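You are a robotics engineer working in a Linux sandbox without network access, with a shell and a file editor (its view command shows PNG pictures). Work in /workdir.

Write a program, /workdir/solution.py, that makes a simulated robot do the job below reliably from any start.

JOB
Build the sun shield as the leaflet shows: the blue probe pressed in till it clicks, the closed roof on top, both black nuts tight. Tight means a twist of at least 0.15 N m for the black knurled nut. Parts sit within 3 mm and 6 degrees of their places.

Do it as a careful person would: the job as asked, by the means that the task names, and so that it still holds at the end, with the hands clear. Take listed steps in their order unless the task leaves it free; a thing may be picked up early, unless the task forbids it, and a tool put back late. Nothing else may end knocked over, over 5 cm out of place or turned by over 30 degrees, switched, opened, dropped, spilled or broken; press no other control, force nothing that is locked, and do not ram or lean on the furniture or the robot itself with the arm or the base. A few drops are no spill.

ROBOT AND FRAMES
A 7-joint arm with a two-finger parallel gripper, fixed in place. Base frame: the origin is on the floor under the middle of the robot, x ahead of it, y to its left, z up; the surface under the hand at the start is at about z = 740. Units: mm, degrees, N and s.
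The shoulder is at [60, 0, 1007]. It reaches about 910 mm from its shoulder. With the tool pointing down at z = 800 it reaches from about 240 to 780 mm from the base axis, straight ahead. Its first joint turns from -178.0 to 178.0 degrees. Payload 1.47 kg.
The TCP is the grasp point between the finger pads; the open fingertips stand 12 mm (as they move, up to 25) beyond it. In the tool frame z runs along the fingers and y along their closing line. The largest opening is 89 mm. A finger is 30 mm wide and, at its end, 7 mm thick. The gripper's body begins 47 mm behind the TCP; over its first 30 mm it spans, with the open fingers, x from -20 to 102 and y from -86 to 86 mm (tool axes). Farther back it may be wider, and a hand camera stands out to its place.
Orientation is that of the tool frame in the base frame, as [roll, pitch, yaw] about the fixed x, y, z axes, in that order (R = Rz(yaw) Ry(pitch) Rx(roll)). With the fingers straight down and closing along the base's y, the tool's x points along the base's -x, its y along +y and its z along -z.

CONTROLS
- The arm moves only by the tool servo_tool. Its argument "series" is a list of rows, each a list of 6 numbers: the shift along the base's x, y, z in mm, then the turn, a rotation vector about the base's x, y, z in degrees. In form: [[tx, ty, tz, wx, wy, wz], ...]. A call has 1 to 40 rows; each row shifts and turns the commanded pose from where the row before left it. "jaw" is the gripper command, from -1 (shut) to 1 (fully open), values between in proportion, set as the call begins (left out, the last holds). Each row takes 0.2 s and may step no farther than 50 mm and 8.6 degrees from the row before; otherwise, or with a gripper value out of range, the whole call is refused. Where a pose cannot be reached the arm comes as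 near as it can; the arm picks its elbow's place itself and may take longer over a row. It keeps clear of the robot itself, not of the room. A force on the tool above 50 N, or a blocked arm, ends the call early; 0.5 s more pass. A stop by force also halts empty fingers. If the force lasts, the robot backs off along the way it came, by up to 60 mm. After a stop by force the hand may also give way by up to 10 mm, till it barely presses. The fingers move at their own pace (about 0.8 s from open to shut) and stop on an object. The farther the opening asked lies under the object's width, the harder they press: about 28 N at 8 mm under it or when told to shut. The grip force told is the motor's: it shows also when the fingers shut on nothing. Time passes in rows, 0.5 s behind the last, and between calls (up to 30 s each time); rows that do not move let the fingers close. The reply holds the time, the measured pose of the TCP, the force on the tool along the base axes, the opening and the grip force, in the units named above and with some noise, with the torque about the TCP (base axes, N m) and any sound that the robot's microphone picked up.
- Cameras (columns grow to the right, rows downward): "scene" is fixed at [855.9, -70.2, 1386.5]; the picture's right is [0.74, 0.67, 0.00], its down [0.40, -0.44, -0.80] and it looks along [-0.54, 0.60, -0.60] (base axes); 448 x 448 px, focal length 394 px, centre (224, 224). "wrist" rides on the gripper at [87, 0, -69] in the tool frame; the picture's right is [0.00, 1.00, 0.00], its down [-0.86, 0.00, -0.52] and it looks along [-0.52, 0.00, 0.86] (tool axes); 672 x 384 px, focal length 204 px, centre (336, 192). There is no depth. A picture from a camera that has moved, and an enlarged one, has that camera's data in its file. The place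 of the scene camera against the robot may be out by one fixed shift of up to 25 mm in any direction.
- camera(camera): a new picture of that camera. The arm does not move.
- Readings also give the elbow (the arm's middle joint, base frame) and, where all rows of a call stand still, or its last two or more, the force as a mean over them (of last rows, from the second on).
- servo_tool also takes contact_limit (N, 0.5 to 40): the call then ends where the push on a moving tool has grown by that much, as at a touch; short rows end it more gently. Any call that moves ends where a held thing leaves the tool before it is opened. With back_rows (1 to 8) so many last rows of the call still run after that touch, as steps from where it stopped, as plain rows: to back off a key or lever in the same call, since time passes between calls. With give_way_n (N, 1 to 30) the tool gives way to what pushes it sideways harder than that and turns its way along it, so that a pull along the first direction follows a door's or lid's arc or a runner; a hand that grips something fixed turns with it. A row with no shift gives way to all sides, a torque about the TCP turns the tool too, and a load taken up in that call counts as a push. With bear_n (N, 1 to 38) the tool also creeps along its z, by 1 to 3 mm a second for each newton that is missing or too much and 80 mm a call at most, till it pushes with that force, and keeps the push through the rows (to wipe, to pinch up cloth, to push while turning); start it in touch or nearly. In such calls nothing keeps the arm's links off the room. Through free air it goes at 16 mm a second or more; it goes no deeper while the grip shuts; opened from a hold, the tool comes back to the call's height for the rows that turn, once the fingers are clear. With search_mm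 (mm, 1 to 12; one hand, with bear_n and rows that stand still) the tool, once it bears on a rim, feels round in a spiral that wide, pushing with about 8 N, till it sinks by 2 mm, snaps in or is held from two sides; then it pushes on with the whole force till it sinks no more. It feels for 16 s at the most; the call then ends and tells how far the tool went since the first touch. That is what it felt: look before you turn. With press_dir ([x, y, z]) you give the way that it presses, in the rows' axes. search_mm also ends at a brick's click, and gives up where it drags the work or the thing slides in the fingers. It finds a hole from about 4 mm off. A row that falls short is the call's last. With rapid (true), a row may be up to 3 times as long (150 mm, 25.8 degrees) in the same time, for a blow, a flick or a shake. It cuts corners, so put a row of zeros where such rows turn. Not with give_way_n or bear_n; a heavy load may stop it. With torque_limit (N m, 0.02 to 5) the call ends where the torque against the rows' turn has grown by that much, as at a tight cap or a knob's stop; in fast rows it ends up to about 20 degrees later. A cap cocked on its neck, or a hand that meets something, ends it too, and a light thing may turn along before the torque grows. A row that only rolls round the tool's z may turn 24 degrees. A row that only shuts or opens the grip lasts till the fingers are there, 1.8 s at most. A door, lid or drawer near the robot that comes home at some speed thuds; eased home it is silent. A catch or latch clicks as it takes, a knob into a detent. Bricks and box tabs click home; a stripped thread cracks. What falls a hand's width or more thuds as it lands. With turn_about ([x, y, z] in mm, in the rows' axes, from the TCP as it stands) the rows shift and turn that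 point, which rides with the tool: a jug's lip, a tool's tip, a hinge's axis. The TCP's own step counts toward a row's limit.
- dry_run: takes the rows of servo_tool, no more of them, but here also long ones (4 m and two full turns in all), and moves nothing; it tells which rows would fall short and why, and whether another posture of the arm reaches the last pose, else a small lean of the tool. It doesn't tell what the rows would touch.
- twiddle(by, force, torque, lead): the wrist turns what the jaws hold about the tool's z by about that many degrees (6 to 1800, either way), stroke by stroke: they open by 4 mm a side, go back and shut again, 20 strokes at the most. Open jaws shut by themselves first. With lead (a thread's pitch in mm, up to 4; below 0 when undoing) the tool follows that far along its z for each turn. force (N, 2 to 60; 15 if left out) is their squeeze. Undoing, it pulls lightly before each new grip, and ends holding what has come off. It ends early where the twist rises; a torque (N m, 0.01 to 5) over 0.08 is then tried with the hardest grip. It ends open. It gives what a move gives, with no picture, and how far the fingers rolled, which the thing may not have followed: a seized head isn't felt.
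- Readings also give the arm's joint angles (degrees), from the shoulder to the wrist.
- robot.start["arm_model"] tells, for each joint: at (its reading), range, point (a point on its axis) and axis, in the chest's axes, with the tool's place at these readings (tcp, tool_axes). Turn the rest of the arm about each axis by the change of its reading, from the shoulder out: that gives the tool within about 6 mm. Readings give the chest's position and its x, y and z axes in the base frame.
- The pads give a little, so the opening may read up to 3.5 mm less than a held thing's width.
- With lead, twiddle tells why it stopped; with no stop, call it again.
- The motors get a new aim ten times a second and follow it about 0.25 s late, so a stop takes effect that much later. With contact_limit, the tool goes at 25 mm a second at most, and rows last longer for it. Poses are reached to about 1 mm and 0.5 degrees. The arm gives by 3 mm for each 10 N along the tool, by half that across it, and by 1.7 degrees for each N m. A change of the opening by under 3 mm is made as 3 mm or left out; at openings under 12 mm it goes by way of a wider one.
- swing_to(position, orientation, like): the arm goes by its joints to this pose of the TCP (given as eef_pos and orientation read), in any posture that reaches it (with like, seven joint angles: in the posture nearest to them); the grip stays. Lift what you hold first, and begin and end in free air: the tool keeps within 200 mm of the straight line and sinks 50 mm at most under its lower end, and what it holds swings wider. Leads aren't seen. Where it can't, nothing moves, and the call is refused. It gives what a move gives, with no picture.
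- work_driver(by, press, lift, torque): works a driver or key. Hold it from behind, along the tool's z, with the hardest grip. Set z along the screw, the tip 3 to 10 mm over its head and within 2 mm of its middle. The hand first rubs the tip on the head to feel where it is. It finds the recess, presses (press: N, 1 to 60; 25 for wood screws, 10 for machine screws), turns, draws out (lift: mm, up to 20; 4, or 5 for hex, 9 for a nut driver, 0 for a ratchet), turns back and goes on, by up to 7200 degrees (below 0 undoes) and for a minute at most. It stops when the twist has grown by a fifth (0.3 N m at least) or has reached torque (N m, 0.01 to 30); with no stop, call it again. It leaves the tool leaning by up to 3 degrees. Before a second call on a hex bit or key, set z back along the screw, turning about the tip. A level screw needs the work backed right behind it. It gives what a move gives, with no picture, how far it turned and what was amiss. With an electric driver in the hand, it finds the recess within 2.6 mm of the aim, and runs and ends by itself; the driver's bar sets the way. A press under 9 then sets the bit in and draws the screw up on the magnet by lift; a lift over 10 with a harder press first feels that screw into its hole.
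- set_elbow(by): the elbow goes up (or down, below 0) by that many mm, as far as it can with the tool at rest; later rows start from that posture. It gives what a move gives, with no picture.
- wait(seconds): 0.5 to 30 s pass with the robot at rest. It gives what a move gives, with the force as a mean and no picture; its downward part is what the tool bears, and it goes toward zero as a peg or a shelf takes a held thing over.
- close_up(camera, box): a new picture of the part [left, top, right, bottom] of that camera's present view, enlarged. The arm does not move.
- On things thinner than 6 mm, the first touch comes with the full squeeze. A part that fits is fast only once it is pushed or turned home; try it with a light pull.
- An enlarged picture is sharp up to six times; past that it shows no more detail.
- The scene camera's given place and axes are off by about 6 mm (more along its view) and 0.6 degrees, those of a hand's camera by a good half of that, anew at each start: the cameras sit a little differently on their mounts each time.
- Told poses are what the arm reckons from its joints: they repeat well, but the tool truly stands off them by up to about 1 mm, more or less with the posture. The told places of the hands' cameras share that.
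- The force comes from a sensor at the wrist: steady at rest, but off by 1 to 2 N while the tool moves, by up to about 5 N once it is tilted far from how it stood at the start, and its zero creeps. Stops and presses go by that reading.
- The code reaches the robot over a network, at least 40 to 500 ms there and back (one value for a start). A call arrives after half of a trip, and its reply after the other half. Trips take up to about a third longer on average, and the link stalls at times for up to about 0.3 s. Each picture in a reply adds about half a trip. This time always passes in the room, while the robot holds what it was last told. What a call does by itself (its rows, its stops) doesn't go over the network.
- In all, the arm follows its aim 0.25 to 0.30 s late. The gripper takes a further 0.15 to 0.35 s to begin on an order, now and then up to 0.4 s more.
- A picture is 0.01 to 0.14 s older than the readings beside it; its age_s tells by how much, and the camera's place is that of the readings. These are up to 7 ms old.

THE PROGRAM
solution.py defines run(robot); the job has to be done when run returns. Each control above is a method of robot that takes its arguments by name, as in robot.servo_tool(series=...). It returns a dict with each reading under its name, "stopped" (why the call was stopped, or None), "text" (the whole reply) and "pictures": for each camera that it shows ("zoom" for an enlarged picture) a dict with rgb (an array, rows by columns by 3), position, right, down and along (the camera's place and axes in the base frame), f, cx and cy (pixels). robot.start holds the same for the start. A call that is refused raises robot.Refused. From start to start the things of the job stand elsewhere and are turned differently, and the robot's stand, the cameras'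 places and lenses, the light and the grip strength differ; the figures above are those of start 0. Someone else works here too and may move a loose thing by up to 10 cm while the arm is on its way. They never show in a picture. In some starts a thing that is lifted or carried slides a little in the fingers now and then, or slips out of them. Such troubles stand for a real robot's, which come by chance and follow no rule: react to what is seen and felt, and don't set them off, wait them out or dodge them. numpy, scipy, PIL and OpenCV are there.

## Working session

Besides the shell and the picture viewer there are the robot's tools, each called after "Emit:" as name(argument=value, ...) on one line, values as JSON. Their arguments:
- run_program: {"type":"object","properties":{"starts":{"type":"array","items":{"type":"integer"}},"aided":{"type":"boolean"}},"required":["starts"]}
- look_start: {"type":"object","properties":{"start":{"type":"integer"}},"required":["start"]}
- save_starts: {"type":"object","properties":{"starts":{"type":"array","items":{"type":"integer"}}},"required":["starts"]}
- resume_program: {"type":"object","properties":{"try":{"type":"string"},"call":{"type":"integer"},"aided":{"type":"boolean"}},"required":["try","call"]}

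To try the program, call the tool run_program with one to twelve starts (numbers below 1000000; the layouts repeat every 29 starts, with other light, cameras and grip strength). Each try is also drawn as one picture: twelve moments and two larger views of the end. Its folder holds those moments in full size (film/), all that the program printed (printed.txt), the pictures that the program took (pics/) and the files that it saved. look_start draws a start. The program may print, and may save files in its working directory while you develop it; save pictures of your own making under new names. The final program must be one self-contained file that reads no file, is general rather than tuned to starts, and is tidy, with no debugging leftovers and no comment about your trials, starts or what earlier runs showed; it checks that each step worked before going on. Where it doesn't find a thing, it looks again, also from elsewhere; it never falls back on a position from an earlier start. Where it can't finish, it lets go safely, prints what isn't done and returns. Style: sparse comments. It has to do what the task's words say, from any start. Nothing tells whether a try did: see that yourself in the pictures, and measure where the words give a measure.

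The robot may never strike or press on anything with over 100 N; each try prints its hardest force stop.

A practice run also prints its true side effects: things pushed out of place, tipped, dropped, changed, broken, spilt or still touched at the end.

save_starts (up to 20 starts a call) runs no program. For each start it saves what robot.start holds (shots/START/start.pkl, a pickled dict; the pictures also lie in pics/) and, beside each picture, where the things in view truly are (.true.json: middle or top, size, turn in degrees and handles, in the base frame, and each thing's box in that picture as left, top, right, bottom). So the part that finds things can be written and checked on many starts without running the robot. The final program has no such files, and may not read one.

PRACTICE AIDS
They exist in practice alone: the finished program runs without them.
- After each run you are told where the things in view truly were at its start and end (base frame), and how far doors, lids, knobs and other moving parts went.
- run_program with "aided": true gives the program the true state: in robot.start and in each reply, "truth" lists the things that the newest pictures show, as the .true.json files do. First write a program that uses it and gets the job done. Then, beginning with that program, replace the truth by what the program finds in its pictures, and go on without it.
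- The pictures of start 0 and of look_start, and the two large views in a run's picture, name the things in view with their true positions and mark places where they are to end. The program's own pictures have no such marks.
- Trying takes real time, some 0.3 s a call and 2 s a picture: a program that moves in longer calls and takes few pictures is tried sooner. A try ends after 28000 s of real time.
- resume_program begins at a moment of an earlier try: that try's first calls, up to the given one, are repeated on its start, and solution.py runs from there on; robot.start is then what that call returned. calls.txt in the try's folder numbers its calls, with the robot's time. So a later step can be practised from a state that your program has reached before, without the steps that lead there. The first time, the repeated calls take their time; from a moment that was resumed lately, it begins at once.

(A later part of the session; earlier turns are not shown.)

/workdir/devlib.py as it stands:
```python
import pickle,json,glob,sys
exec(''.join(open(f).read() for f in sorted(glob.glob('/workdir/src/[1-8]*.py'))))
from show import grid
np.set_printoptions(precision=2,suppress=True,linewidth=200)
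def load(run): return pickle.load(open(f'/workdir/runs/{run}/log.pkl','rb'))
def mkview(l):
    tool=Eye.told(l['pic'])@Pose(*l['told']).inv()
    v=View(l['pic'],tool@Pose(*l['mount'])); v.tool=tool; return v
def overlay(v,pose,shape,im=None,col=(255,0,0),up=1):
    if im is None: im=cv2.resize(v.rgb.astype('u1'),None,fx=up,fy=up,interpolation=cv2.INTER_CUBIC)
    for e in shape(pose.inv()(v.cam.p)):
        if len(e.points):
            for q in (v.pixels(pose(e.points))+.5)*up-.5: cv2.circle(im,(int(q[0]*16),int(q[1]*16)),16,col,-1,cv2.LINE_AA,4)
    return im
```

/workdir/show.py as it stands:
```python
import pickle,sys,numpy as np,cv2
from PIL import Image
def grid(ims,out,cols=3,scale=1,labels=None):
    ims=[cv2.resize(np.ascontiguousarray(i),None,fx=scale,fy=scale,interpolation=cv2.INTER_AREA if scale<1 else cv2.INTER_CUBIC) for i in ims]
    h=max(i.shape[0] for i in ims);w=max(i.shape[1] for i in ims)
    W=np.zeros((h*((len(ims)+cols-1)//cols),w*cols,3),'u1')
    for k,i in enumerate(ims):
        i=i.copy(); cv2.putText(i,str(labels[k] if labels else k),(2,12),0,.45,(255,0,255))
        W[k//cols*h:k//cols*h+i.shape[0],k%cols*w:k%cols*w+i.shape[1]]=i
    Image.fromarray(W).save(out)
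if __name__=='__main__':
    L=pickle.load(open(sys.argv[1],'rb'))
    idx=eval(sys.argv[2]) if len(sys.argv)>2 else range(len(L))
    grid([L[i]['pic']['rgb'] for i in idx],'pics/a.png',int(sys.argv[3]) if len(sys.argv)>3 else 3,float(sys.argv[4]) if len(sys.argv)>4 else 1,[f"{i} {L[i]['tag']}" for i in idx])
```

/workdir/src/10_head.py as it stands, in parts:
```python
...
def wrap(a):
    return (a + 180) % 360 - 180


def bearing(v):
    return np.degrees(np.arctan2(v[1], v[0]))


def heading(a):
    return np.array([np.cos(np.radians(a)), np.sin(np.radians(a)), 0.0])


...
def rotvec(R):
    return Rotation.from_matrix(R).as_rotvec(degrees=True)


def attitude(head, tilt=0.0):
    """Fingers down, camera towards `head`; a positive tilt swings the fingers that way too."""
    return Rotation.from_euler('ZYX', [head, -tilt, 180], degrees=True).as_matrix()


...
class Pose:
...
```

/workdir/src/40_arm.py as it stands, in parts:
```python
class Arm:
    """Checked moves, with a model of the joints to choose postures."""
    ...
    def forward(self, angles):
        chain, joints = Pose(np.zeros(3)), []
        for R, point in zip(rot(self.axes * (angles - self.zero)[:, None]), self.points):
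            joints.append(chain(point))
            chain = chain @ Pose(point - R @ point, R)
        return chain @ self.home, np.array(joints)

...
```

View /workdir/runs/020_start10/film.png

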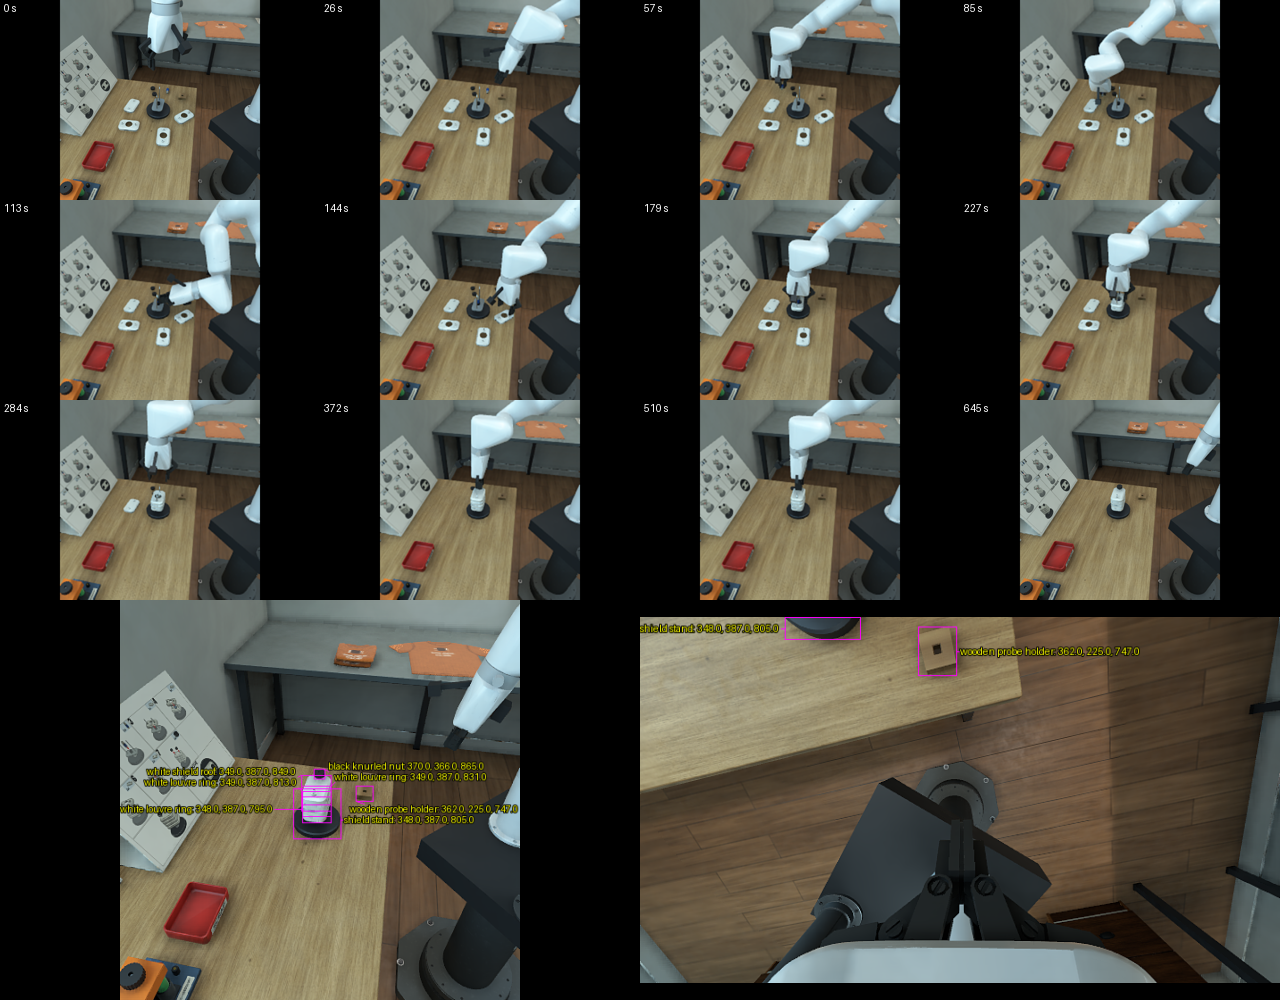

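```bash
cd /workdir && for s in 1 4 6 7; do echo == $s; grep -h "refused\|trying" runs/020_start$s/printed.txt | cut -c1-200| grep -v "nut:" ; grep -B3 -A1 "travel<plug_in" runs/020_start$s/trace.txt | grep -v pic | cut -c1-300;  grep -A5 "go<move<plug_in" runs/020_start$s/trace.txt | grep -v pic | cut -c1-300; done; grep -h "trying\|refused" runs/020_start*/printed.txt | cut -c1-50 | sort | uniq -c
```

```text
== 1
   refused [ 82.89  -7.98   0.   155.06  59.08 -39.31 -32.21] [61.7, -13.3, 0.4, 133.0, -1.2, 56.6, 17.5]
   refused [ 82.89  -7.98   0.   155.06  59.08 -39.31 -32.21] [-5.3, -40.0, 58.8, 160.9, -32.3, -26.3, 60.0]
65 114.3 servo go<swing<travel  [296.9, 406.2, 999.2] [179.4, -61.9, 45.4] F [0.5, -0.1, 0.3] [-0.04, 0.02, 0.06] w 14.3 27.8 [ -5 -40  59 161 -32 -26  60] 
66 115.6 servo go<swing<travel  [296.8, 406.7, 999.5] [179.4, -61.9, 45.4] F [0.23, -0.28, -0.08] [0.0, -0.04, 0.05] w 14.3 28.3 [ -5 -40  59 161 -32 -26  60] 
67 122.9 servo feel<travel<plug_in {'contact_limit': 6} [297.2, 406.9, 839.7] [179.6, -62.0, 45.1] F [0.2, -0.2, 0.3] [-0.04, 0.01, 0.05] w 14.3 28.1 [-45 -55 116 160   3 -54  57] 
87 150.5 servo go<move<plug_in  [281.9, 390.9, 828.9] [179.8, -61.0, 45.2] F [0.7, -0.4, 0.3] [-0.01, 0.03, 0.1] w 24.4 0.0 [-44 -54 119 163   6 -56  55] 
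88 152.8 servo go<rise<travel  [281.5, 390.9, 999.3] [179.4, -60.9, 45.6] F [0.5, -0.4, -0.2] [0.06, -0.04, 0.1] w 24.4 0.0 [ 14 -35  52 166  -4 -21  33] 
89 155.4 swing swing<travel<view_stand  [256.6, 360.9, 960.3] [179.9, -4.1, 44.9] F [0.5, -0.5, 0.0] [0.07, 0.07, 0.03] w 24.4 0.0 [ 63 -14  -1 133  -2  56  18] 
91 157.9 servo hold_still<jaws<probe_gap {'jaw': 1.0} [256.6, 361.1, 960.4] [179.9, -4.2, 44.9] F [0.35, -0.56, 0.0] [0.05, 0.06, 0.02] w 88.4 0.0 [ 63 -14  -1 133  -2  56  18] 
92 159.7 swing swing<travel<probe_gap  [358.8, 462.5, 944.2] [179.9, -4.8, 44.9] F [0.2, -0.4, -0.6] [0.05, 0.02, 0.01] w 88.4 0.0 [ 60  13  -2 106  -1  56  13] 
== 4
   refused [ 72.07   6.09   0.   138.87  46.84 -33.35 -28.24] [57.8, 4.9, 1.6, 112.5, -1.3, 58.5, 15.0]
   refused [ 72.07   6.09   0.   138.87  46.84 -33.35 -28.24] [45.2, -1.3, 10.1, 127.1, -129.8, 11.4, 135.3]
65 110.7 servo go<swing<travel  [367.3, 478.0, 1000.1] [180.0, -62.0, 45.2] F [1.0, 0.3, 0.0] [-0.03, 0.11, 0.05] w 14.8 27.6 [  45   -1   10  127 -130   11  135] 
66 112.0 servo go<swing<travel  [367.5, 477.9, 1000.3] [180.0, -62.0, 45.2] F [0.91, 0.28, 0.06] [-0.02, 0.1, 0.05] w 14.8 27.6 [  45   -1   10  127 -130   11  135] 
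67 119.2 servo feel<travel<plug_in {'contact_limit': 6} [367.3, 478.0, 840.1] [180.0, -62.0, 45.2] F [0.7, 0.5, 0.1] [-0.04, 0.09, 0.01] w 14.8 27.8 [  50   18   10  131 -154   33  161] 
91 151.6 servo go<move<plug_in  [351.3, 463.2, 827.2] [-179.6, -62.6, 44.7] F [0.6, 0.3, -0.1] [0.0, 0.05, 0.01] w 23.6 0.0 [  49   17   12  136 -154   38  163] 
92 153.8 servo go<rise<travel  [351.5, 463.5, 1000.1] [-179.7, -62.5, 44.6] F [1.2, -0.2, -0.2] [0.04, 0.09, 0.11] w 23.6 0.1 [  45   -5   11  131 -130   12  137] 
93 157.4 swing swing<travel<view_stand  [323.4, 437.8, 964.8] [-180.0, -4.1, 45.1] F [-0.2, 0.0, -0.1] [0.0, -0.03, -0.01] w 23.6 0.1 [ 58   5   2 112  -1  59  15] 
95 159.6 servo hold_still<jaws<probe_gap {'jaw': 1.0} [323.3, 437.5, 965.2] [-180.0, -4.1, 45.1] F [-0.25, -0.1, -0.11] [0.03, -0.05, -0.01] w 88.7 0.0 [ 58   5   2 112  -1  59  15] 
96 161.4 swing swing<travel<probe_gap  [424.6, 539.0, 949.5] [179.9, -4.7, 45.2] F [-0.2, -0.2, 0.0] [0.05, -0.04, -0.01] w 88.7 0.0 [55 34  2 75 -2 67 12] 
== 6
   refused [ 47.47  -5.43 -24.47 153.09 -35.53 -32.53  18.27] [27.4, -5.8, 6.7, 125.1, 1.6, 56.9, -11.9]
42 50.6 swing swing<travel<view_stand  [430.8, 256.3, 961.9] [-180.0, -3.8, 45.2] F [0.3, 0.3, 0.1] [-0.06, 0.03, -0.03] w 14.7 26.0 [ 27  -6   7 125   2  57 -12] 
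44 53.5 servo go<swing<travel  [473.5, 301.1, 1000.7] [180.0, -62.0, 45.1] F [-0.1, 0.4, -0.5] [-0.02, -0.04, -0.08] w 14.7 25.5 [112 -29 -68 154  26 -31 -46] 
45 56.2 swing swing<travel<plug_in  [473.1, 300.3, 1000.4] [-179.5, -61.7, 44.6] F [-0.2, 0.0, -0.3] [-0.02, -0.03, -0.04] w 14.7 25.9 [ 49  -6 -26 153 -36 -32  18] 
46 63.1 servo feel<travel<plug_in {'contact_limit': 6} [472.9, 300.8, 840.3] [-179.5, -61.7, 44.6] F [-0.1, 0.0, 0.0] [-0.06, 0.0, -0.02] w 14.7 25.8 [ 47  32 -20 150 -21 -66  12] 
65 84.6 servo go<move<plug_in  [460.3, 286.1, 827.4] [-179.6, -61.1, 45.0] F [-0.2, 0.2, -0.2] [-0.02, -0.04, -0.06] w 23.7 0.0 [ 45  34 -20 152 -22 -69  10] 
66 86.7 servo go<rise<travel  [460.3, 286.0, 999.9] [-179.7, -61.2, 44.9] F [-0.6, 0.1, -0.3] [-0.02, -0.08, -0.08] w 23.7 0.1 [ 44  -9 -23 156 -38 -32  19] 
67 89.2 swing swing<travel<view_stand  [430.6, 256.4, 961.1] [179.9, -3.9, 44.9] F [0.2, 0.1, -0.2] [0.0, 0.03, -0.02] w 23.7 0.2 [ 34  -6   0 126   1  57 -11] 
69 91.1 servo hold_still<jaws<probe_gap {'jaw': 1.0} [430.7, 256.5, 961.4] [179.9, -3.9, 44.9] F [0.19, 0.14, 0.07] [-0.01, 0.03, -0.01] w 88.5 0.0 [ 34  -6   0 125   1  57 -11] 
70 92.5 swing swing<travel<probe_gap  [531.7, 358.2, 944.9] [180.0, -4.5, 44.9] F [0.1, 0.0, 0.1] [0.0, 0.0, -0.02] w 88.5 0.0 [35 21  2 94  0 60 -8] 
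== 7
probe: a place is out of reach; trying again.
probe: the probe has moved; trying again.
   refused [ 21.28  -7.71  41.62 154.48  26.44 -31.16 -10.12] [51.7, -6.2, 2.6, 125.6, -0.4, 56.6, 9.7]
108 176.6 swing swing<travel<view_stand  [323.6, 364.9, 962.3] [180.0, -4.1, 44.9] F [0.4, 0.1, 0.0] [-0.02, 0.06, -0.01] w 14.5 27.2 [ 52  -6   3 126   0  57  10] 
110 179.6 servo go<swing<travel  [367.4, 407.6, 1002.3] [179.3, -62.1, 45.7] F [3.6, 1.0, 1.8] [-0.25, 0.43, 0.24] w 14.5 27.0 [-21 -27  67 155 -25 -31  42] 
111 181.7 swing swing<travel<plug_in  [367.5, 407.1, 1002.1] [179.6, -61.9, 45.0] F [3.0, 1.2, 1.4] [-0.24, 0.36, 0.16] w 14.5 26.6 [ 21  -8  42 155  26 -31 -10] 
112 188.8 servo feel<travel<plug_in {'contact_limit': 6} [368.0, 407.5, 842.0] [179.7, -62.0, 44.9] F [3.3, 0.8, 1.7] [-0.23, 0.41, 0.23] w 14.5 26.8 [ 28  36  35 150  22 -69 -21] 
132 213.4 servo go<move<plug_in  [353.6, 391.5, 829.3] [180.0, -62.5, 44.6] F [3.4, 1.3, 1.8] [-0.27, 0.41, 0.19] w 23.5 0.0 [ 29  39  34 152  20 -74 -20] 
133 215.3 servo go<rise<travel  [353.7, 391.2, 947.1] [180.0, -62.5, 44.6] F [2.9, 0.9, 1.6] [-0.21, 0.36, 0.19] w 23.5 0.0 [ 22   4  44 159  27 -47 -12] 
134 218.4 swing swing<travel<view_stand  [324.2, 364.9, 962.2] [-179.9, -3.9, 45.0] F [0.1, -0.5, 0.4] [0.07, 0.03, -0.01] w 23.5 0.2 [ 52  -6   2 125   0  57  10] 
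136 220.8 servo hold_still<jaws<probe_gap {'jaw': 1.0} [324.3, 365.1, 962.0] [-179.9, -3.8, 45.0] F [0.48, -0.21, 0.45] [0.06, 0.06, -0.01] w 88.5 0.0 [ 52  -6   2 125   0  57  10] 
137 222.4 swing swing<travel<probe_gap  [425.5, 466.8, 947.0] [179.8, -4.7, 45.0] F [0.6, -0.4, 0.2] [0.04, 0.1, -0.01] w 88.5 0.1 [50 21  2 94 -2 60  8] 
      1    refused [ 21.28  -7.71  41.62 154.48  26.44 -31
      1    refused [ 47.47  -5.43 -24.47 153.09 -35.53 -32
      2    refused [ 71.82   5.94   0.   138.78  46.24 -33
      2    refused [ 72.07   6.09   0.   138.87  46.84 -33
      2    refused [ 82.89  -7.98   0.   155.06  59.08 -39
     18 nut: a move fell short; trying again.
      1 nut: the arm was stopped on its way; trying again.
     16 nut: the hand cannot rise; trying again.
      2 nut: the nut slipped out; trying again.
      1 probe: a place is out of reach; trying again.
      1 probe: the probe has moved; trying again.
      1 ring: the ring has moved; trying again.
```

```bash
cd /workdir && grep -h "enter\|gap 0\|pressed" runs/020_start*/printed.txt | cut -c1-120 | head -120; python3 -c "
import pickle
s=pickle.load(open('shots/0/start.pkl','rb')); print(s['arm_model'])"
```

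```text
113.7 enter (0, 0, 0) [ 0.21 -0.92 72.61] [-1.57 -1.74  2.95]
125.0 pressed [ 0.02 -0.88 65.93] 1
135.8 probe gap 0 [ 0.17 -0.55 57.  ] [ 0.    0.   -0.44  1.52  0.14 -0.  ] 0.7613636363636364
177.1 enter (0, 0, 0) [ -0.14  -0.29 123.94] [-1.49 -1.16 -0.54]
230.7 enter (0, 0, 0) [  0.02  -0.55 124.14] [ 0.18 -0.11  0.07]
282.4 enter (0, 0, 0) [  0.02   0.1  126.09] [-0.29 -0.2   0.08]
334.1 enter (0, 0, 0) [  0.08  -0.31 124.68] [ 0.54  0.34 -0.29]
384.3 enter (0, 0, 0) [ 29.94  -1.93 122.42] [-1.66 -1.39  0.23]
678.9 enter (0, 0, 0) [-29.99  -0.71 124.6 ] [-0.36 -0.74  0.58]
138.4 enter (0, 0, 0) [-0.07 -1.19 73.12] [0.47 0.17 0.82]
147.6 pressed [-0.07 -0.62 68.64] 1
159.7 probe gap 0 [-0.45 -0.21 57.  ] [ 0.    0.   -1.01 -1.34  0.23  0.  ] 0.7272727272727273
204.2 enter (0, 0, 0) [  0.03   0.18 124.11] [-0.59 -0.36 -0.31]
264.1 enter (0, 0, 0) [  0.09   0.09 126.36] [ 0.39 -0.11  0.09]
326.1 enter (0, 0, 0) [  0.16  -0.6  123.81] [ 0.03 -0.24  0.49]
385.5 enter (0, 0, 0) [ -0.48  -0.08 124.14] [-0.72 -0.71  0.08]
447.1 enter (0, 0, 0) [ 29.63  -0.57 124.83] [-2.21 -2.07  1.01]
773.2 enter (0, 0, 0) [-30.12   1.28 129.49] [0.45 1.05 2.04]
785.3 enter (0, 0, 0) [-30.1   -0.66 129.14] [0.35 0.15 0.04]
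794.9 enter (0, 1.1, 0) [-30.4    1.05 129.65] [0.35 0.05 0.44]
804.4 enter (0, -1.1, 0) [-29.89  -1.53 124.68] [-0.54 -0.23  0.28]
111.2 enter (0, 0, 0) [-0.35 -1.06 71.88] [-0.55  0.67  1.41]
119.0 pressed [-0.29 -0.4  66.28] 1
129.7 probe gap 0 [ 0.16 -0.12 57.  ] [ 0.01  0.   -0.53  1.47  0.51 -0.  ] 0.7613636363636364
169.1 enter (0, 0, 0) [ -0.36  -0.42 124.46] [0.21 0.22 0.49]
222.7 enter (0, 0, 0) [  0.28  -0.19 126.58] [-0.09  0.53  0.26]
273.5 enter (0, 0, 0) [ -0.47   0.17 126.6 ] [ 0.13 -0.03 -0.24]
324.1 enter (0, 0, 0) [  0.41   0.24 124.54] [-0.09 -0.02  0.09]
371.7 enter (0, 0, 0) [ 29.95  -0.48 124.43] [-0.32  0.16  0.21]
78.0 enter (0, 0, 0) [-0.12 -0.03 73.39] [0.47 0.54 1.41]
89.2 pressed [-0.03 -0.25 65.98] 1
100.1 probe gap 0 [ 0.22  0.36 57.  ] [ 0.    0.   -0.3   1.97  0.5  -0.  ] 0.7613636363636364
141.7 enter (0, 0, 0) [ -0.31   0.01 124.56] [-0.2   0.24  0.2 ]
192.4 enter (0, 0, 0) [  0.02   0.39 127.22] [ 0.14 -0.3  -0.16]
245.0 enter (0, 0, 0) [  0.16   0.15 126.23] [-0.18 -0.12 -0.09]
300.0 enter (0, 0, 0) [ -0.32   0.18 125.69] [0.42 2.9  0.42]
353.0 enter (0, 0, 0) [ 29.82  -0.39 124.43] [-0.79 -0.16  0.08]
604.9 enter (0, 0, 0) [-30.15  -0.47 126.16] [-0.15  0.34 -0.14]
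76.3 enter (0, 0, 0) [ 0.02 -0.98 71.95] [ 0.19 -0.87  2.23]
86.1 pressed [ 0.22 -0.71 65.95] 1
97.2 probe gap 0 [ 0.09  0.08 57.  ] [-0.1   0.   -0.07  1.96 -0.68  0.  ] 0.7613636363636364
138.1 enter (0, 0, 0) [ -0.14  -0.   123.92] [ 0.2  -0.08 -0.09]
194.1 enter (0, 0, 0) [  0.04   0.01 124.37] [ 0.   -0.16 -0.07]
249.2 enter (0, 0, 0) [ -0.05   0.56 126.24] [-0.01 -0.16  0.02]
304.6 enter (0, 0, 0) [ -0.04   0.06 124.78] [ 0.16 -0.04 -0.03]
360.0 enter (0, 0, 0) [ 29.93   0.3  124.36] [ 0.23 -0.08  0.07]
134.7 enter (0, 0, 0) [-0.07 -0.76 72.97] [ 2.64 -0.58  0.6 ]
148.8 pressed [ 0.45  0.32 66.02] 1
161.4 probe gap 0 [ 0.03 -0.26 57.  ] [-0.02  0.   -0.66  0.26  0.05 -0.  ] 0.75
204.7 enter (0, 0, 0) [  0.31  -0.11 126.32] [ 0.37  0.22 -0.33]
264.5 enter (0, 0, 0) [  0.47   0.3  123.73] [ 0.19  0.03 -0.19]
322.6 enter (0, 0, 0) [ -0.04   0.03 124.49] [-0.19  0.49  0.3 ]
423.9 enter (0, 0, 0) [ -0.18  -0.26 126.79] [ 0.23 -0.37 -0.25]
479.3 enter (0, 0, 0) [ 30.29   0.01 124.95] [-0.03 -0.39  0.24]
74.3 enter (0, 0, 0) [-0.82 -1.45 72.42] [-0.36  0.26  3.09]
83.7 pressed [-0.96 -0.57 66.52] 1
94.3 probe gap 0 [ 0.04 -0.   57.  ] [-0.01  0.   -0.4   1.59 -0.39  0.  ] 0.7727272727272727
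132.3 enter (0, 0, 0) [ -0.37   0.09 124.13] [ 0.15  0.03 -0.01]
185.8 enter (0, 0, 0) [ -0.38   0.42 125.96] [-0.02  0.05  0.07]
237.2 enter (0, 0, 0) [  0.28   0.1  126.73] [ 0.02 -0.05  0.02]
287.5 enter (0, 0, 0) [  0.18   0.43 125.75] [-0.07  0.05  0.  ]
332.1 enter (0, 0, 0) [ 29.22   0.49 126.21] [ 0.02 -0.25 -0.05]
587.3 enter (0, 0, 0) [-30.39  -0.3  126.42] [-0.05  0.07  0.01]
73.1 enter (0, 0, 0) [-0.25 -0.29 71.61] [-0.94  2.25  2.82]
82.2 pressed [-0.56  0.05 65.62] 1
92.5 probe gap 0 [ 0.37 -0.14 57.  ] [ 0.09  0.   -0.64  0.22  1.03 -0.  ] 0.75
133.1 enter (0, 0, 0) [  0.02  -0.3  126.75] [0.13 0.12 1.  ]
179.4 enter (0, 0, 0) [ -0.55   0.25 126.34] [ 0.08 -0.17 -0.06]
227.4 enter (0, 0, 0) [  0.03  -0.03 126.47] [0.13 0.12 0.05]
277.0 enter (0, 0, 0) [  0.21   0.02 126.61] [-0.09  0.16  0.06]
325.3 enter (0, 0, 0) [ 29.56  -0.58 124.39] [-3.04 -0.36  1.07]
586.8 enter (0, 0, 0) [-29.94  -0.34 124.  ] [-1.36  0.13  0.29]
122.5 probe gap 0 [ 0.09 -0.05 57.  ] [ 0.01  0.   -3.73 -3.32  1.05  0.  ] 0.08045977011494253
149.4 probe gap 0 [ 0.46 -0.18 57.  ] [-0.01  0.   -3.97 -3.54 -1.65 -0.  ] 0.09090909090909091
200.9 enter (0, 0, 0) [ 0.44 -1.03 72.12] [-1.05  2.37  1.05]
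210.8 pressed [-0.64 -0.3  66.02] 1
222.4 probe gap 0 [-0.16  0.09 57.  ] [ 0.1   0.   -0.56  0.96  0.56 -0.  ] 0.7613636363636364
263.4 enter (0, 0, 0) [  0.41   0.12 125.02] [0.02 0.12 0.09]
316.7 enter (0, 0, 0) [ -0.17   0.06 125.06] [-0.35 -0.49  0.57]
370.2 enter (0, 0, 0) [ -0.13   0.06 126.67] [-0.13  0.21  0.31]
423.7 enter (0, 0, 0) [  0.26   0.25 124.77] [-0.18  0.41  0.28]
476.6 enter (0, 0, 0) [ 30.22  -0.23 124.04] [ 0.36  0.22 -0.48]
780.1 enter (0, 0, 0) [-29.93  -0.56 126.39] [-1.01 -1.    1.17]
153.8 enter (0, 0, 0) [ 0.65 -1.12 73.58] [0.89 0.15 1.12]
167.8 pressed [ 0.61 -0.99 68.12] 1
182.4 probe gap 0 [ 0.31 -0.31 57.  ] [-0.05  0.   -0.7  -0.49  0.21  0.  ] 0.7272727272727273
234.9 enter (0, 0, 0) [  0.69  -0.59 126.16] [ 0.63 -2.26  1.52]
297.0 enter (0, 0, 0) [  1.15  -0.52 126.27] [ 1.   -2.08  1.23]
397.2 enter (0, 0, 0) [  0.17  -0.6  124.25] [-1.24 -0.33  0.16]
460.7 enter (0, 0, 0) [ -0.14  -0.29 126.76] [-0.85 -0.3   0.25]
530.5 enter (0, 0, 0) [ 30.29  -0.3  124.35] [ 0.06 -0.2   0.31]
{'at': [78.96, 0.99, 0.7, 95.91, -0.04, 83.05, -100.33], 'range': [[-175.0, 175.0], [-116.0, 118.0], [-175.0, 175.0], [-3.0, 181.0], [-175.0, 175.0], [-95.0, 178.0], [-175.0, 175.0]], 'point': [[60.0, 0.0, 0.0], [60.0, 0.0, 0.0], [61.0, 5.0, 293.0], [70.4, 56.6, 292.0], [133.1, 400.3, 327.8], [133.1, 400.3, 327.8], [146.8, 475.1, 230.9]], 'axis': [[0.0, 0.0, 1.0], [-0.9815, 0.1915, 0.0], [0.0033, 0.017, 0.9999], [-0.9838, 0.1795, 0.0002], [0.1781, 0.9766, -0.1202], [-0.9838, 0.1794, -0.0004], [0.0005, 0.0006, -1.0]], 'slides': [False, False, False, False, False, False, False], 'tcp': [146.9, 475.2, 81.1], 'tool_axes': [[-1.0, 0.0001, -0.0005], [0.0001, 1.0, 0.0006], [0.0005, 0.0006, -1.0]]}
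```

```bash
cd /workdir && head -22 runs/020_start7/printed.txt | cut -c1-150; sed -n 26,75p runs/020_start7/trace.txt | grep -v "   pic" | cut -c1-240; python3 - <<'E'
import pickle
L=pickle.load(open('runs/020_start1/log.pkl','rb'))
print(set(str(l['state'].get('stopped')) for l in L)); print(L[5]['state'].keys())
E
```

```text
29.8 calibrate [ 2.01  0.82 -4.56 -0.02 -0.44  0.14  0.45  1.61  1.99 -0.04] 0.871826625386997 4
29.8 stand [383.85 422.92 741.99] -45.037667080841125
35.2 locate probe [605.64 402.32 749.49] [-2.22 -0.6   0.  ] 1.0
35.2 grip probe 15 False 20 21.9 7.640798109461892
46.2 locate probe [605.71 402.16 749.49] [ 0.07 -0.16  0.  ] 1.0
48.6 locate probe [605.85 402.07 749.49] [ 0.14 -0.09  0.  ] 1.0
50.8 locate probe [605.58 402.06 749.49] [-0.27 -0.01  0.  ] 0.7613636363636364
68.8 put down [389.85 532.92 768.42] [0.15 0.38 1.38]
77.7 locate probe [391.33 534.68 749.49] [ 0.48 -0.23  0.  ] 1.0
77.7 grip probe 15 True 0 2.1 -37.00141057177213
87.6 locate probe [391.64 534.1  749.49] [ 0.31 -0.58  0.  ] 0.8636363636363636
90.0 locate probe [391.64 533.98 749.49] [ 0.   -0.12  0.  ] 0.7701149425287356
92.2 locate probe [391.91 534.09 749.49] [0.27 0.11 0.  ] 0.5977011494252874
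99.6 track [-0.12 -0.05  0.  ] 0.007975137686401013 0.9795918367346939
probe: a place is out of reach; trying again.
113.1 put down [290.99 606.   772.54] [ 0.31 -0.1  -0.34]
119.0 track [0.01 0.13 0.  ] 0.06989850132680431 0.9744897959183674
122.5 probe gap 0 [ 0.09 -0.05 57.  ] [ 0.01  0.   -3.73 -3.32  1.05  0.  ] 0.08045977011494253
122.5 probe gap 4 [ 0.09 -0.05 57.  ] [ 0.02 -0.    0.41  0.34  2.75 -0.  ] 0.022727272727272728
122.5 probe gap 8 [ 0.09 -0.05 57.  ] [-0.01 -0.    2.8   2.25 -0.86  0.  ] 0.011363636363636364
127.2 locate probe [281.93 613.03 749.49] [ 2.09 -2.02  0.  ] 1.0
127.2 grip probe 15 True 0 2.4 -38.15767623859785
26 32.0 swing swing<travel<look_down  [343.3, 372.7, 1066.5] [180.0, -16.1, 52.4] F [0.4, 0.0, 0.4] [-0.03, 0.09, 0.01] w 20.5 0.0 [ 51 -15   2 121   0  58   0] 
28 35.2 swing swing<travel<look_down  [553.5, 367.2, 947.0] [-179.8, -16.1, 36.3] F [0.8, -0.4, 0.3] [0.05, 0.12, 0.03] w 20.5 0.0 [ 36  18   1 103   0  43   0] 
31 38.1 servo hold_still<jaws<pick {'jaw': -0.46} [554.8, 366.3, 947.2] [-179.8, -16.1, 36.3] F [0.87, -0.12, 0.32] [0.01, 0.15, 0.02] w 24.5 0.1 [ 36  18   1 103   0  44   0] 
32 40.1 swing swing<travel<pick  [605.5, 402.5, 947.2] [180.0, -0.2, 7.8] F [0.4, -0.3, 0.1] [0.04, 0.08, -0.01] w 24.5 0.1 [37 47 -1 51  0 82 28] 
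33 46.2 servo feel<travel<pick {'contact_limit': 6} [605.3, 402.2, 814.4] [179.9, -0.1, 7.8] F [0.2, 0.4, 0.1] [-0.05, 0.03, 0.0] w 24.5 0.0 [37 51  0 66  0 63 29] 
35 48.6 servo feel<pick<fetch {'contact_limit': 5} [605.8, 402.6, 789.5] [179.9, -0.1, 7.8] F [0.1, 0.0, 0.2] [0.0, 0.01, -0.01] w 24.5 0.1 [37 53  0 67  0 60 29] 
37 50.8 servo feel<pick<fetch {'contact_limit': 5} [605.9, 402.1, 770.0] [179.9, -0.1, 7.8] F [0.2, -0.1, 0.0] [0.01, 0.03, -0.01] w 24.5 0.1 [37 55  0 67  0 58 29] 
39 52.5 servo hold_still<jaws<pick {'jaw': -1.0} [605.9, 402.1, 769.9] [179.9, -0.1, 7.8] F [0.29, 0.11, -0.12] [0.0, 0.07, -0.01] w 14.8 26.5 [37 55  0 67  0 58 29] 
40 54.0 servo go<move<pick  [606.1, 402.6, 794.9] [180.0, -0.2, 7.8] F [0.1, -0.2, -0.4] [0.04, 0.01, -0.01] w 14.8 26.9 [37 53  0 66  0 60 29] 
41 56.6 servo go<rise<travel  [605.8, 402.4, 947.4] [179.9, -0.1, 7.8] F [-0.2, -0.2, -0.2] [0.03, -0.01, -0.01] w 14.8 26.8 [36 48  0 50  0 82 29] 
42 58.8 swing swing<travel<put_down  [389.7, 532.7, 946.9] [-179.8, 0.2, -37.0] F [0.2, 0.0, 0.2] [0.01, 0.03, -0.01] w 14.8 27.1 [58 32  0 76  0 72 95] 
43 64.9 servo feel<travel<put_down {'contact_limit': 6} [389.5, 532.8, 814.4] [-179.9, 0.2, -37.0] F [0.2, 0.0, 0.3] [0.0, 0.03, -0.02] w 14.8 26.7 [58 40  0 86  0 54 95] 
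44 68.8 servo feel<put_down<fetch {'contact_limit': 4} [390.0, 533.3, 769.8] [-179.8, 0.2, -37.0] F [0.0, -0.5, 2.6] [0.0, 0.03, -0.01] w 14.8 26.4 [58 44  0 87  0 49 95] 
45 70.2 servo hold_still<jaws<release {'jaw': -0.46} [389.7, 532.8, 768.3] [-179.8, 0.2, -37.0] F [0.33, -0.02, 0.96] [0.0, 0.02, -0.01] w 23.5 0.0 [58 44  0 87  0 49 95] 
46 72.5 servo go<rise<put_down  [389.6, 532.5, 948.6] [-179.8, 0.2, -37.0] F [0.3, 0.5, -0.5] [-0.07, 0.04, -0.01] w 23.5 0.1 [58 32  0 76  0 72 95] 
47 75.4 swing swing<travel<look_down  [343.5, 372.3, 1066.5] [-179.9, -16.2, 52.7] F [1.1, 0.0, 0.3] [-0.01, 0.17, 0.02] w 23.5 0.0 [ 53 -15   0 121   0  58   0] 
49 77.7 swing swing<travel<look_down  [355.7, 481.2, 946.7] [-179.8, -15.9, 58.3] F [0.5, -0.6, 0.7] [0.08, 0.08, 0.02] w 23.5 0.1 [ 55   9   4 115  -1  40   0] 
52 79.2 servo hold_still<jaws<pick {'jaw': -0.46} [355.9, 480.8, 947.2] [-179.8, -16.1, 58.3] F [0.49, -0.07, 0.33] [-0.01, 0.07, 0.0] w 23.5 0.0 [ 55   8   4 115   0  40   0] 
53 81.7 swing swing<travel<pick  [400.4, 527.1, 946.9] [-179.8, 28.0, -37.0] F [-1.5, -0.5, -0.8] [0.11, -0.16, -0.1] w 23.5 0.0 [48 34 -2 77 30 74 75] 
54 87.6 servo feel<travel<pick {'contact_limit': 6} [400.5, 527.3, 817.0] [-179.7, 28.0, -36.9] F [-1.3, -0.8, -0.2] [0.12, -0.17, -0.11] w 23.5 0.0 [48 42  0 84 32 60 67] 
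56 90.0 servo feel<pick<fetch {'contact_limit': 5} [400.5, 527.5, 791.9] [-179.7, 28.0, -36.9] F [-1.5, -0.8, -0.7] [0.14, -0.17, -0.12] w 23.5 0.0 [48 44  1 85 33 58 66] 
58 92.2 servo feel<pick<fetch {'contact_limit': 5} [400.5, 527.4, 772.0] [-179.7, 28.0, -36.9] F [-1.7, -0.8, -0.6] [0.14, -0.2, -0.13] w 23.5 0.1 [48 46  1 85 33 56 65] 
60 93.9 servo hold_still<jaws<pick {'jaw': -1.0} [400.3, 527.2, 772.3] [180.0, 27.9, -37.0] F [-1.63, -0.72, -0.41] [0.12, -0.19, -0.11] w 14.5 26.3 [48 46  1 84 33 56 65] 
61 95.4 servo go<move<pick  [400.5, 527.0, 797.3] [180.0, 27.9, -37.0] F [-1.3, -1.0, -0.7] [0.15, -0.14, -0.12] w 14.5 26.9 [48 44  1 84 32 58 66] 
62 97.3 servo go<rise<travel  [399.4, 526.5, 945.7] [179.9, 27.9, -37.1] F [-1.7, -0.3, -1.0] [0.08, -0.18, -0.1] w 14.5 26.9 [47 34  0 77 29 74 75] 
63 99.6 swing swing<travel<view_stand  [324.2, 365.2, 961.8] [179.9, -4.0, 44.9] F [0.0, -0.2, 0.2] [0.03, 0.01, -0.01] w 14.5 27.1 [ 50  -6   4 125   0  57  10] 
65 102.8 swing swing<travel<put_down  [290.8, 606.3, 946.3] [179.8, 28.1, -37.3] F [-1.3, -0.6, -0.8] [0.12, -0.14, -0.1] w 14.5 27.5 [59 33  2 79 30 67 86] 
66 108.8 servo feel<travel<put_down {'contact_limit': 6} [290.8, 606.1, 817.1] [179.9, 28.0, -37.2] F [-1.5, -0.6, -0.3] [0.09, -0.18, -0.1] w 14.5 26.5 [59 42  4 85 32 53 78] 
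67 113.1 servo feel<put_down<attempt {'contact_limit': 4} [291.3, 605.9, 772.2] [179.9, 28.0, -37.2] F [-1.2, -0.7, 0.1] [0.13, -0.12, -0.11] w 14.5 26.4 [58 47  4 85 33 49 76] ["stopped in row 16: the force on the tool changed by as much a
68 114.4 servo hold_still<jaws<release {'jaw': -0.46} [291.3, 605.9, 772.1] [179.9, 28.0, -37.3] F [-1.5, -0.68, -0.31] [0.12, -0.17, -0.11] w 24.5 0.0 [58 47  4 85 33 49 76] 
69 116.5 servo go<rise<put_down  [291.1, 605.4, 947.1] [179.8, 27.9, -37.3] F [-1.6, -0.6, -0.7] [0.11, -0.17, -0.11] w 24.5 0.2 [58 33  3 79 28 67 87] 
70 119.0 swing swing<travel<view_stand  [324.0, 365.4, 961.8] [180.0, -4.3, 45.1] F [0.6, 0.0, 0.2] [-0.01, 0.09, -0.01] w 24.5 0.0 [ 51  -6   3 126   0  56  10] 
72 120.9 servo hold_still<jaws<probe_gap {'jaw': 1.0} [324.1, 365.3, 962.0] [179.9, -4.2, 45.0] F [0.54, -0.08, 0.33] [0.01, 0.12, -0.01] w 88.5 0.0 [ 51  -6   3 126   0  56  10] 
73 122.5 swing swing<travel<probe_gap  [425.3, 466.4, 946.5] [-179.8, -4.6, 45.1] F [0.7, 0.0, 0.1] [0.02, 0.1, 0.0] w 88.5 0.1 [49 21  3 94 -2 60  8] 
75 124.5 swing swing<travel<look_down  [343.2, 372.9, 1066.5] [179.9, -15.9, 52.5] F [0.7, 0.3, 0.7] [-0.05, 0.13, 0.0] w 88.5 0.0 [ 52 -15   1 121   0  58   0] 
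{'None'}
dict_keys(['stopped', 'text', 't', 'eef_pos', 'orientation', 'ft_force', 'wrist_torque', 'grip_width', 'finger_force', 'joint angles', 'elbow', 'chest position', 'chest axes', 'truth'])
```

```bash
cd /workdir && cat > t_ik.py <<'E'
from devlib import *
import time
class R: start=pickle.load(open('shots/7/start.pkl','rb'))
arm=Arm(R)
def post2(self,goal):
    side = bearing(goal(-200 * Z) - self.points[0])
    lean = np.degrees(np.arcsin(goal.R[:, 2] @ heading(side)))
    roll = wrap(side - bearing(goal.R[:, 1]) - 90)
    for bend in (np.clip(60 - 2 * lean, -70, 110),):
        seed = [side, 20, 0, 100, 0, bend, np.clip(roll, -155, 155)]
        def error(angles):
            tool = self.forward(angles)[0]
            return np.r_[tool.p - goal.p, 3 * rotvec(tool.R @ goal.R.T), W * angles[[2,4]]]
        best = least_squares(error, seed, bounds=(self.low, self.high), max_nfev=NF)
    return best
for W,NF in((0.01,40),(0.03,100)):
  print(W,NF)
  for sx,sy in [(313,423),(383,423),(348,387),(489,317),(383,494),(454,494),(454,423),(419,387)]:
    for h in (85,170,205,260):
        g=Pose([sx-17,sy-17,740+h],attitude(45,62))
        t=time.time(); b=post2(arm,g); print(sx,sy,h,b.x.round(),round(np.linalg.norm(b.fun[:6]),2),b.nfev,round(time.time()-t,3))
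E
python3 t_ik.py
```

```text
0.01 40
313 423 85 [ 71.  33.   4. 155.  28. -70.   2.] 0.02 40 0.043
313 423 170 [ 81.  11.  -4. 160.  35. -54.  -5.] 0.0 32 0.034
313 423 205 [ 81.   2.  -1. 160.  42. -48. -14.] 0.0 26 0.024
313 423 260 [ 77.  -8.   5. 156.  58. -39. -31.] 0.01 27 0.031
383 423 85 [ 41.  36.  20. 149.  18. -69. -11.] 0.0 40 0.041
383 423 170 [ 11.  24.  56. 153.  30. -58. -26.] 0.01 40 0.038
383 423 205 [ 65.   5.  -2. 156.  23. -44.  -8.] 0.0 37 0.036
383 423 260 [-27.  25. 103. 148.  54. -50. -52.] 0.01 40 0.038
348 387 85 [ 31.  39.  33. 157.  20. -79. -17.] 0.02 40 0.037
348 387 170 [  3.  21.  66. 162.  32. -63. -23.] 0.04 40 0.038
348 387 205 [-20.  22.  93. 162.  41. -58. -33.] 0.02 40 0.035
348 387 260 [ 29. -19.  34. 165.  20. -29.   0.] 0.01 40 0.038
489 317 85 [ 46.  36. -20. 149. -20. -69.  11.] 0.01 40 0.039
489 317 170 [ 50.  15. -26. 154. -26. -53.  13.] 0.05 40 0.04
489 317 205 [ 45.   6. -21. 155. -28. -45.  12.] 0.09 40 0.043
489 317 260 [ 53.  -6. -29. 154. -33. -33.  16.] 0.01 40 0.038
383 494 85 [ 63.  37.   4. 138.  24. -58.  -5.] 0.02 40 0.036
383 494 170 [ 61.  21.   8. 141.  32. -48. -13.] 0.02 40 0.04
383 494 205 [ 76.  14.  -7. 142.  33. -40. -13.] 0.01 40 0.046
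383 494 260 [ 77.   6.  -5. 139.  47. -33. -28.] 0.01 24 0.026
454 494 85 [ 59.  40.  -2. 131.  13. -53.  -1.] 0.01 40 0.039
454 494 170 [ 60.  24.  -3. 136.  16. -42.  -5.] 0.0 40 0.037
454 494 205 [ 64.  18.  -7. 136.  17. -37.  -6.] 0.0 40 0.044
454 494 260 [ 68.  10.  -9. 135.  25. -28. -15.] 0.0 25 0.026
454 423 85 [ 50.  36.  -1. 143.   4. -60.   0.] 0.0 30 0.036
454 423 170 [ 50.  18.  -1. 148.   5. -47.  -1.] 0.0 27 0.033
454 423 205 [ 51.  11.  -1. 148.   6. -41.  -2.] 0.0 32 0.04
454 423 260 [ 50.   1.  -0. 148.   9. -30.  -5.] 0.0 13 0.018
419 387 85 [ 40.  34.  10. 152.   6. -68.  -6.] 0.04 40 0.048
419 387 170 [ 51.  12.  -1. 157.   5. -52.  -1.] 0.0 29 0.042
419 387 205 [ 51.   4.  -1. 158.   7. -44.  -2.] 0.0 27 0.032
419 387 260 [ 48.  -8.   3. 158.  10. -32.  -5.] 0.0 36 0.04
0.03 100
313 423 85 [ 78.  33.  -4. 156.  27. -68.   6.] 0.02 35 0.044
313 423 170 [ 81.  11.  -4. 160.  35. -54.  -5.] 0.03 19 0.026
313 423 205 [ 81.   2.  -1. 160.  42. -48. -13.] 0.04 16 0.021
313 423 260 [ 77.  -8.   5. 156.  58. -39. -31.] 0.07 19 0.025
383 423 85 [ 63.  34.  -3. 150.  14. -66.   3.] 0.01 57 0.061
383 423 170 [ 65.  13.  -3. 155.  19. -51.  -3.] 0.02 57 0.065
383 423 205 [ 65.   5.  -2. 156.  23. -44.  -8.] 0.02 18 0.023
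383 423 260 [-20.  41. 101. 146.  56. -62. -65.] 0.07 78 0.086
348 387 85 [ 65.  33.  -2. 159.  16. -73.   5.] 0.01 53 0.069
348 387 170 [ 67.   8.  -2. 165.  22. -55.  -3.] 0.02 55 0.073
348 387 205 [-22.  15.  94. 163.  38. -55. -27.] 0.16 42 0.046
348 387 260 [ 43. -17.  25. 164.  30. -31. -10.] 0.06 77 0.098
489 317 85 [ 25.  34.   3. 150. -16. -65.  -3.] 0.01 47 0.057
489 317 170 [ 23.  14.   4. 155. -21. -51.   4.] 0.02 46 0.052
489 317 205 [ 23.   6.   3. 155. -25. -44.   9.] 0.03 31 0.041
489 317 260 [ 27.  -5.  -5. 153. -37. -34.  21.] 0.05 24 0.033
383 494 85 [ 72.  37.  -5. 138.  22. -57.   1.] 0.02 33 0.038
383 494 170 [ 75.  21.  -7. 142.  28. -45.  -6.] 0.02 37 0.04
383 494 205 [ 77.  14.  -7. 142.  33. -40. -12.] 0.03 26 0.036
383 494 260 [ 77.   6.  -5. 139.  47. -33. -28.] 0.06 16 0.022
454 494 85 [ 60.  40.  -3. 131.  12. -53.   0.] 0.01 34 0.037
454 494 170 [ 62.  24.  -6. 136.  15. -42.  -3.] 0.01 24 0.026
454 494 205 [ 64.  18.  -7. 136.  17. -37.  -6.] 0.02 22 0.024
454 494 260 [ 68.  10.  -9. 135.  25. -28. -15.] 0.04 17 0.02
454 423 85 [ 50.  36.  -1. 143.   4. -60.   0.] 0.0 31 0.033
454 423 170 [ 50.  18.  -1. 148.   5. -47.  -1.] 0.0 18 0.021
454 423 205 [ 51.  11.  -1. 148.   6. -41.  -2.] 0.01 19 0.019
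454 423 260 [ 50.   1.  -0. 148.   9. -30.  -5.] 0.01 14 0.017
419 387 85 [ 50.  34.  -1. 152.   4. -67.   1.] 0.0 31 0.037
419 387 170 [ 51.  12.  -1. 157.   5. -52.  -1.] 0.0 24 0.027
419 387 205 [ 51.   4.  -1. 158.   6. -44.  -2.] 0.01 20 0.023
419 387 260 [ 48.  -8.   3. 158.  10. -32.  -5.] 0.02 20 0.024
```

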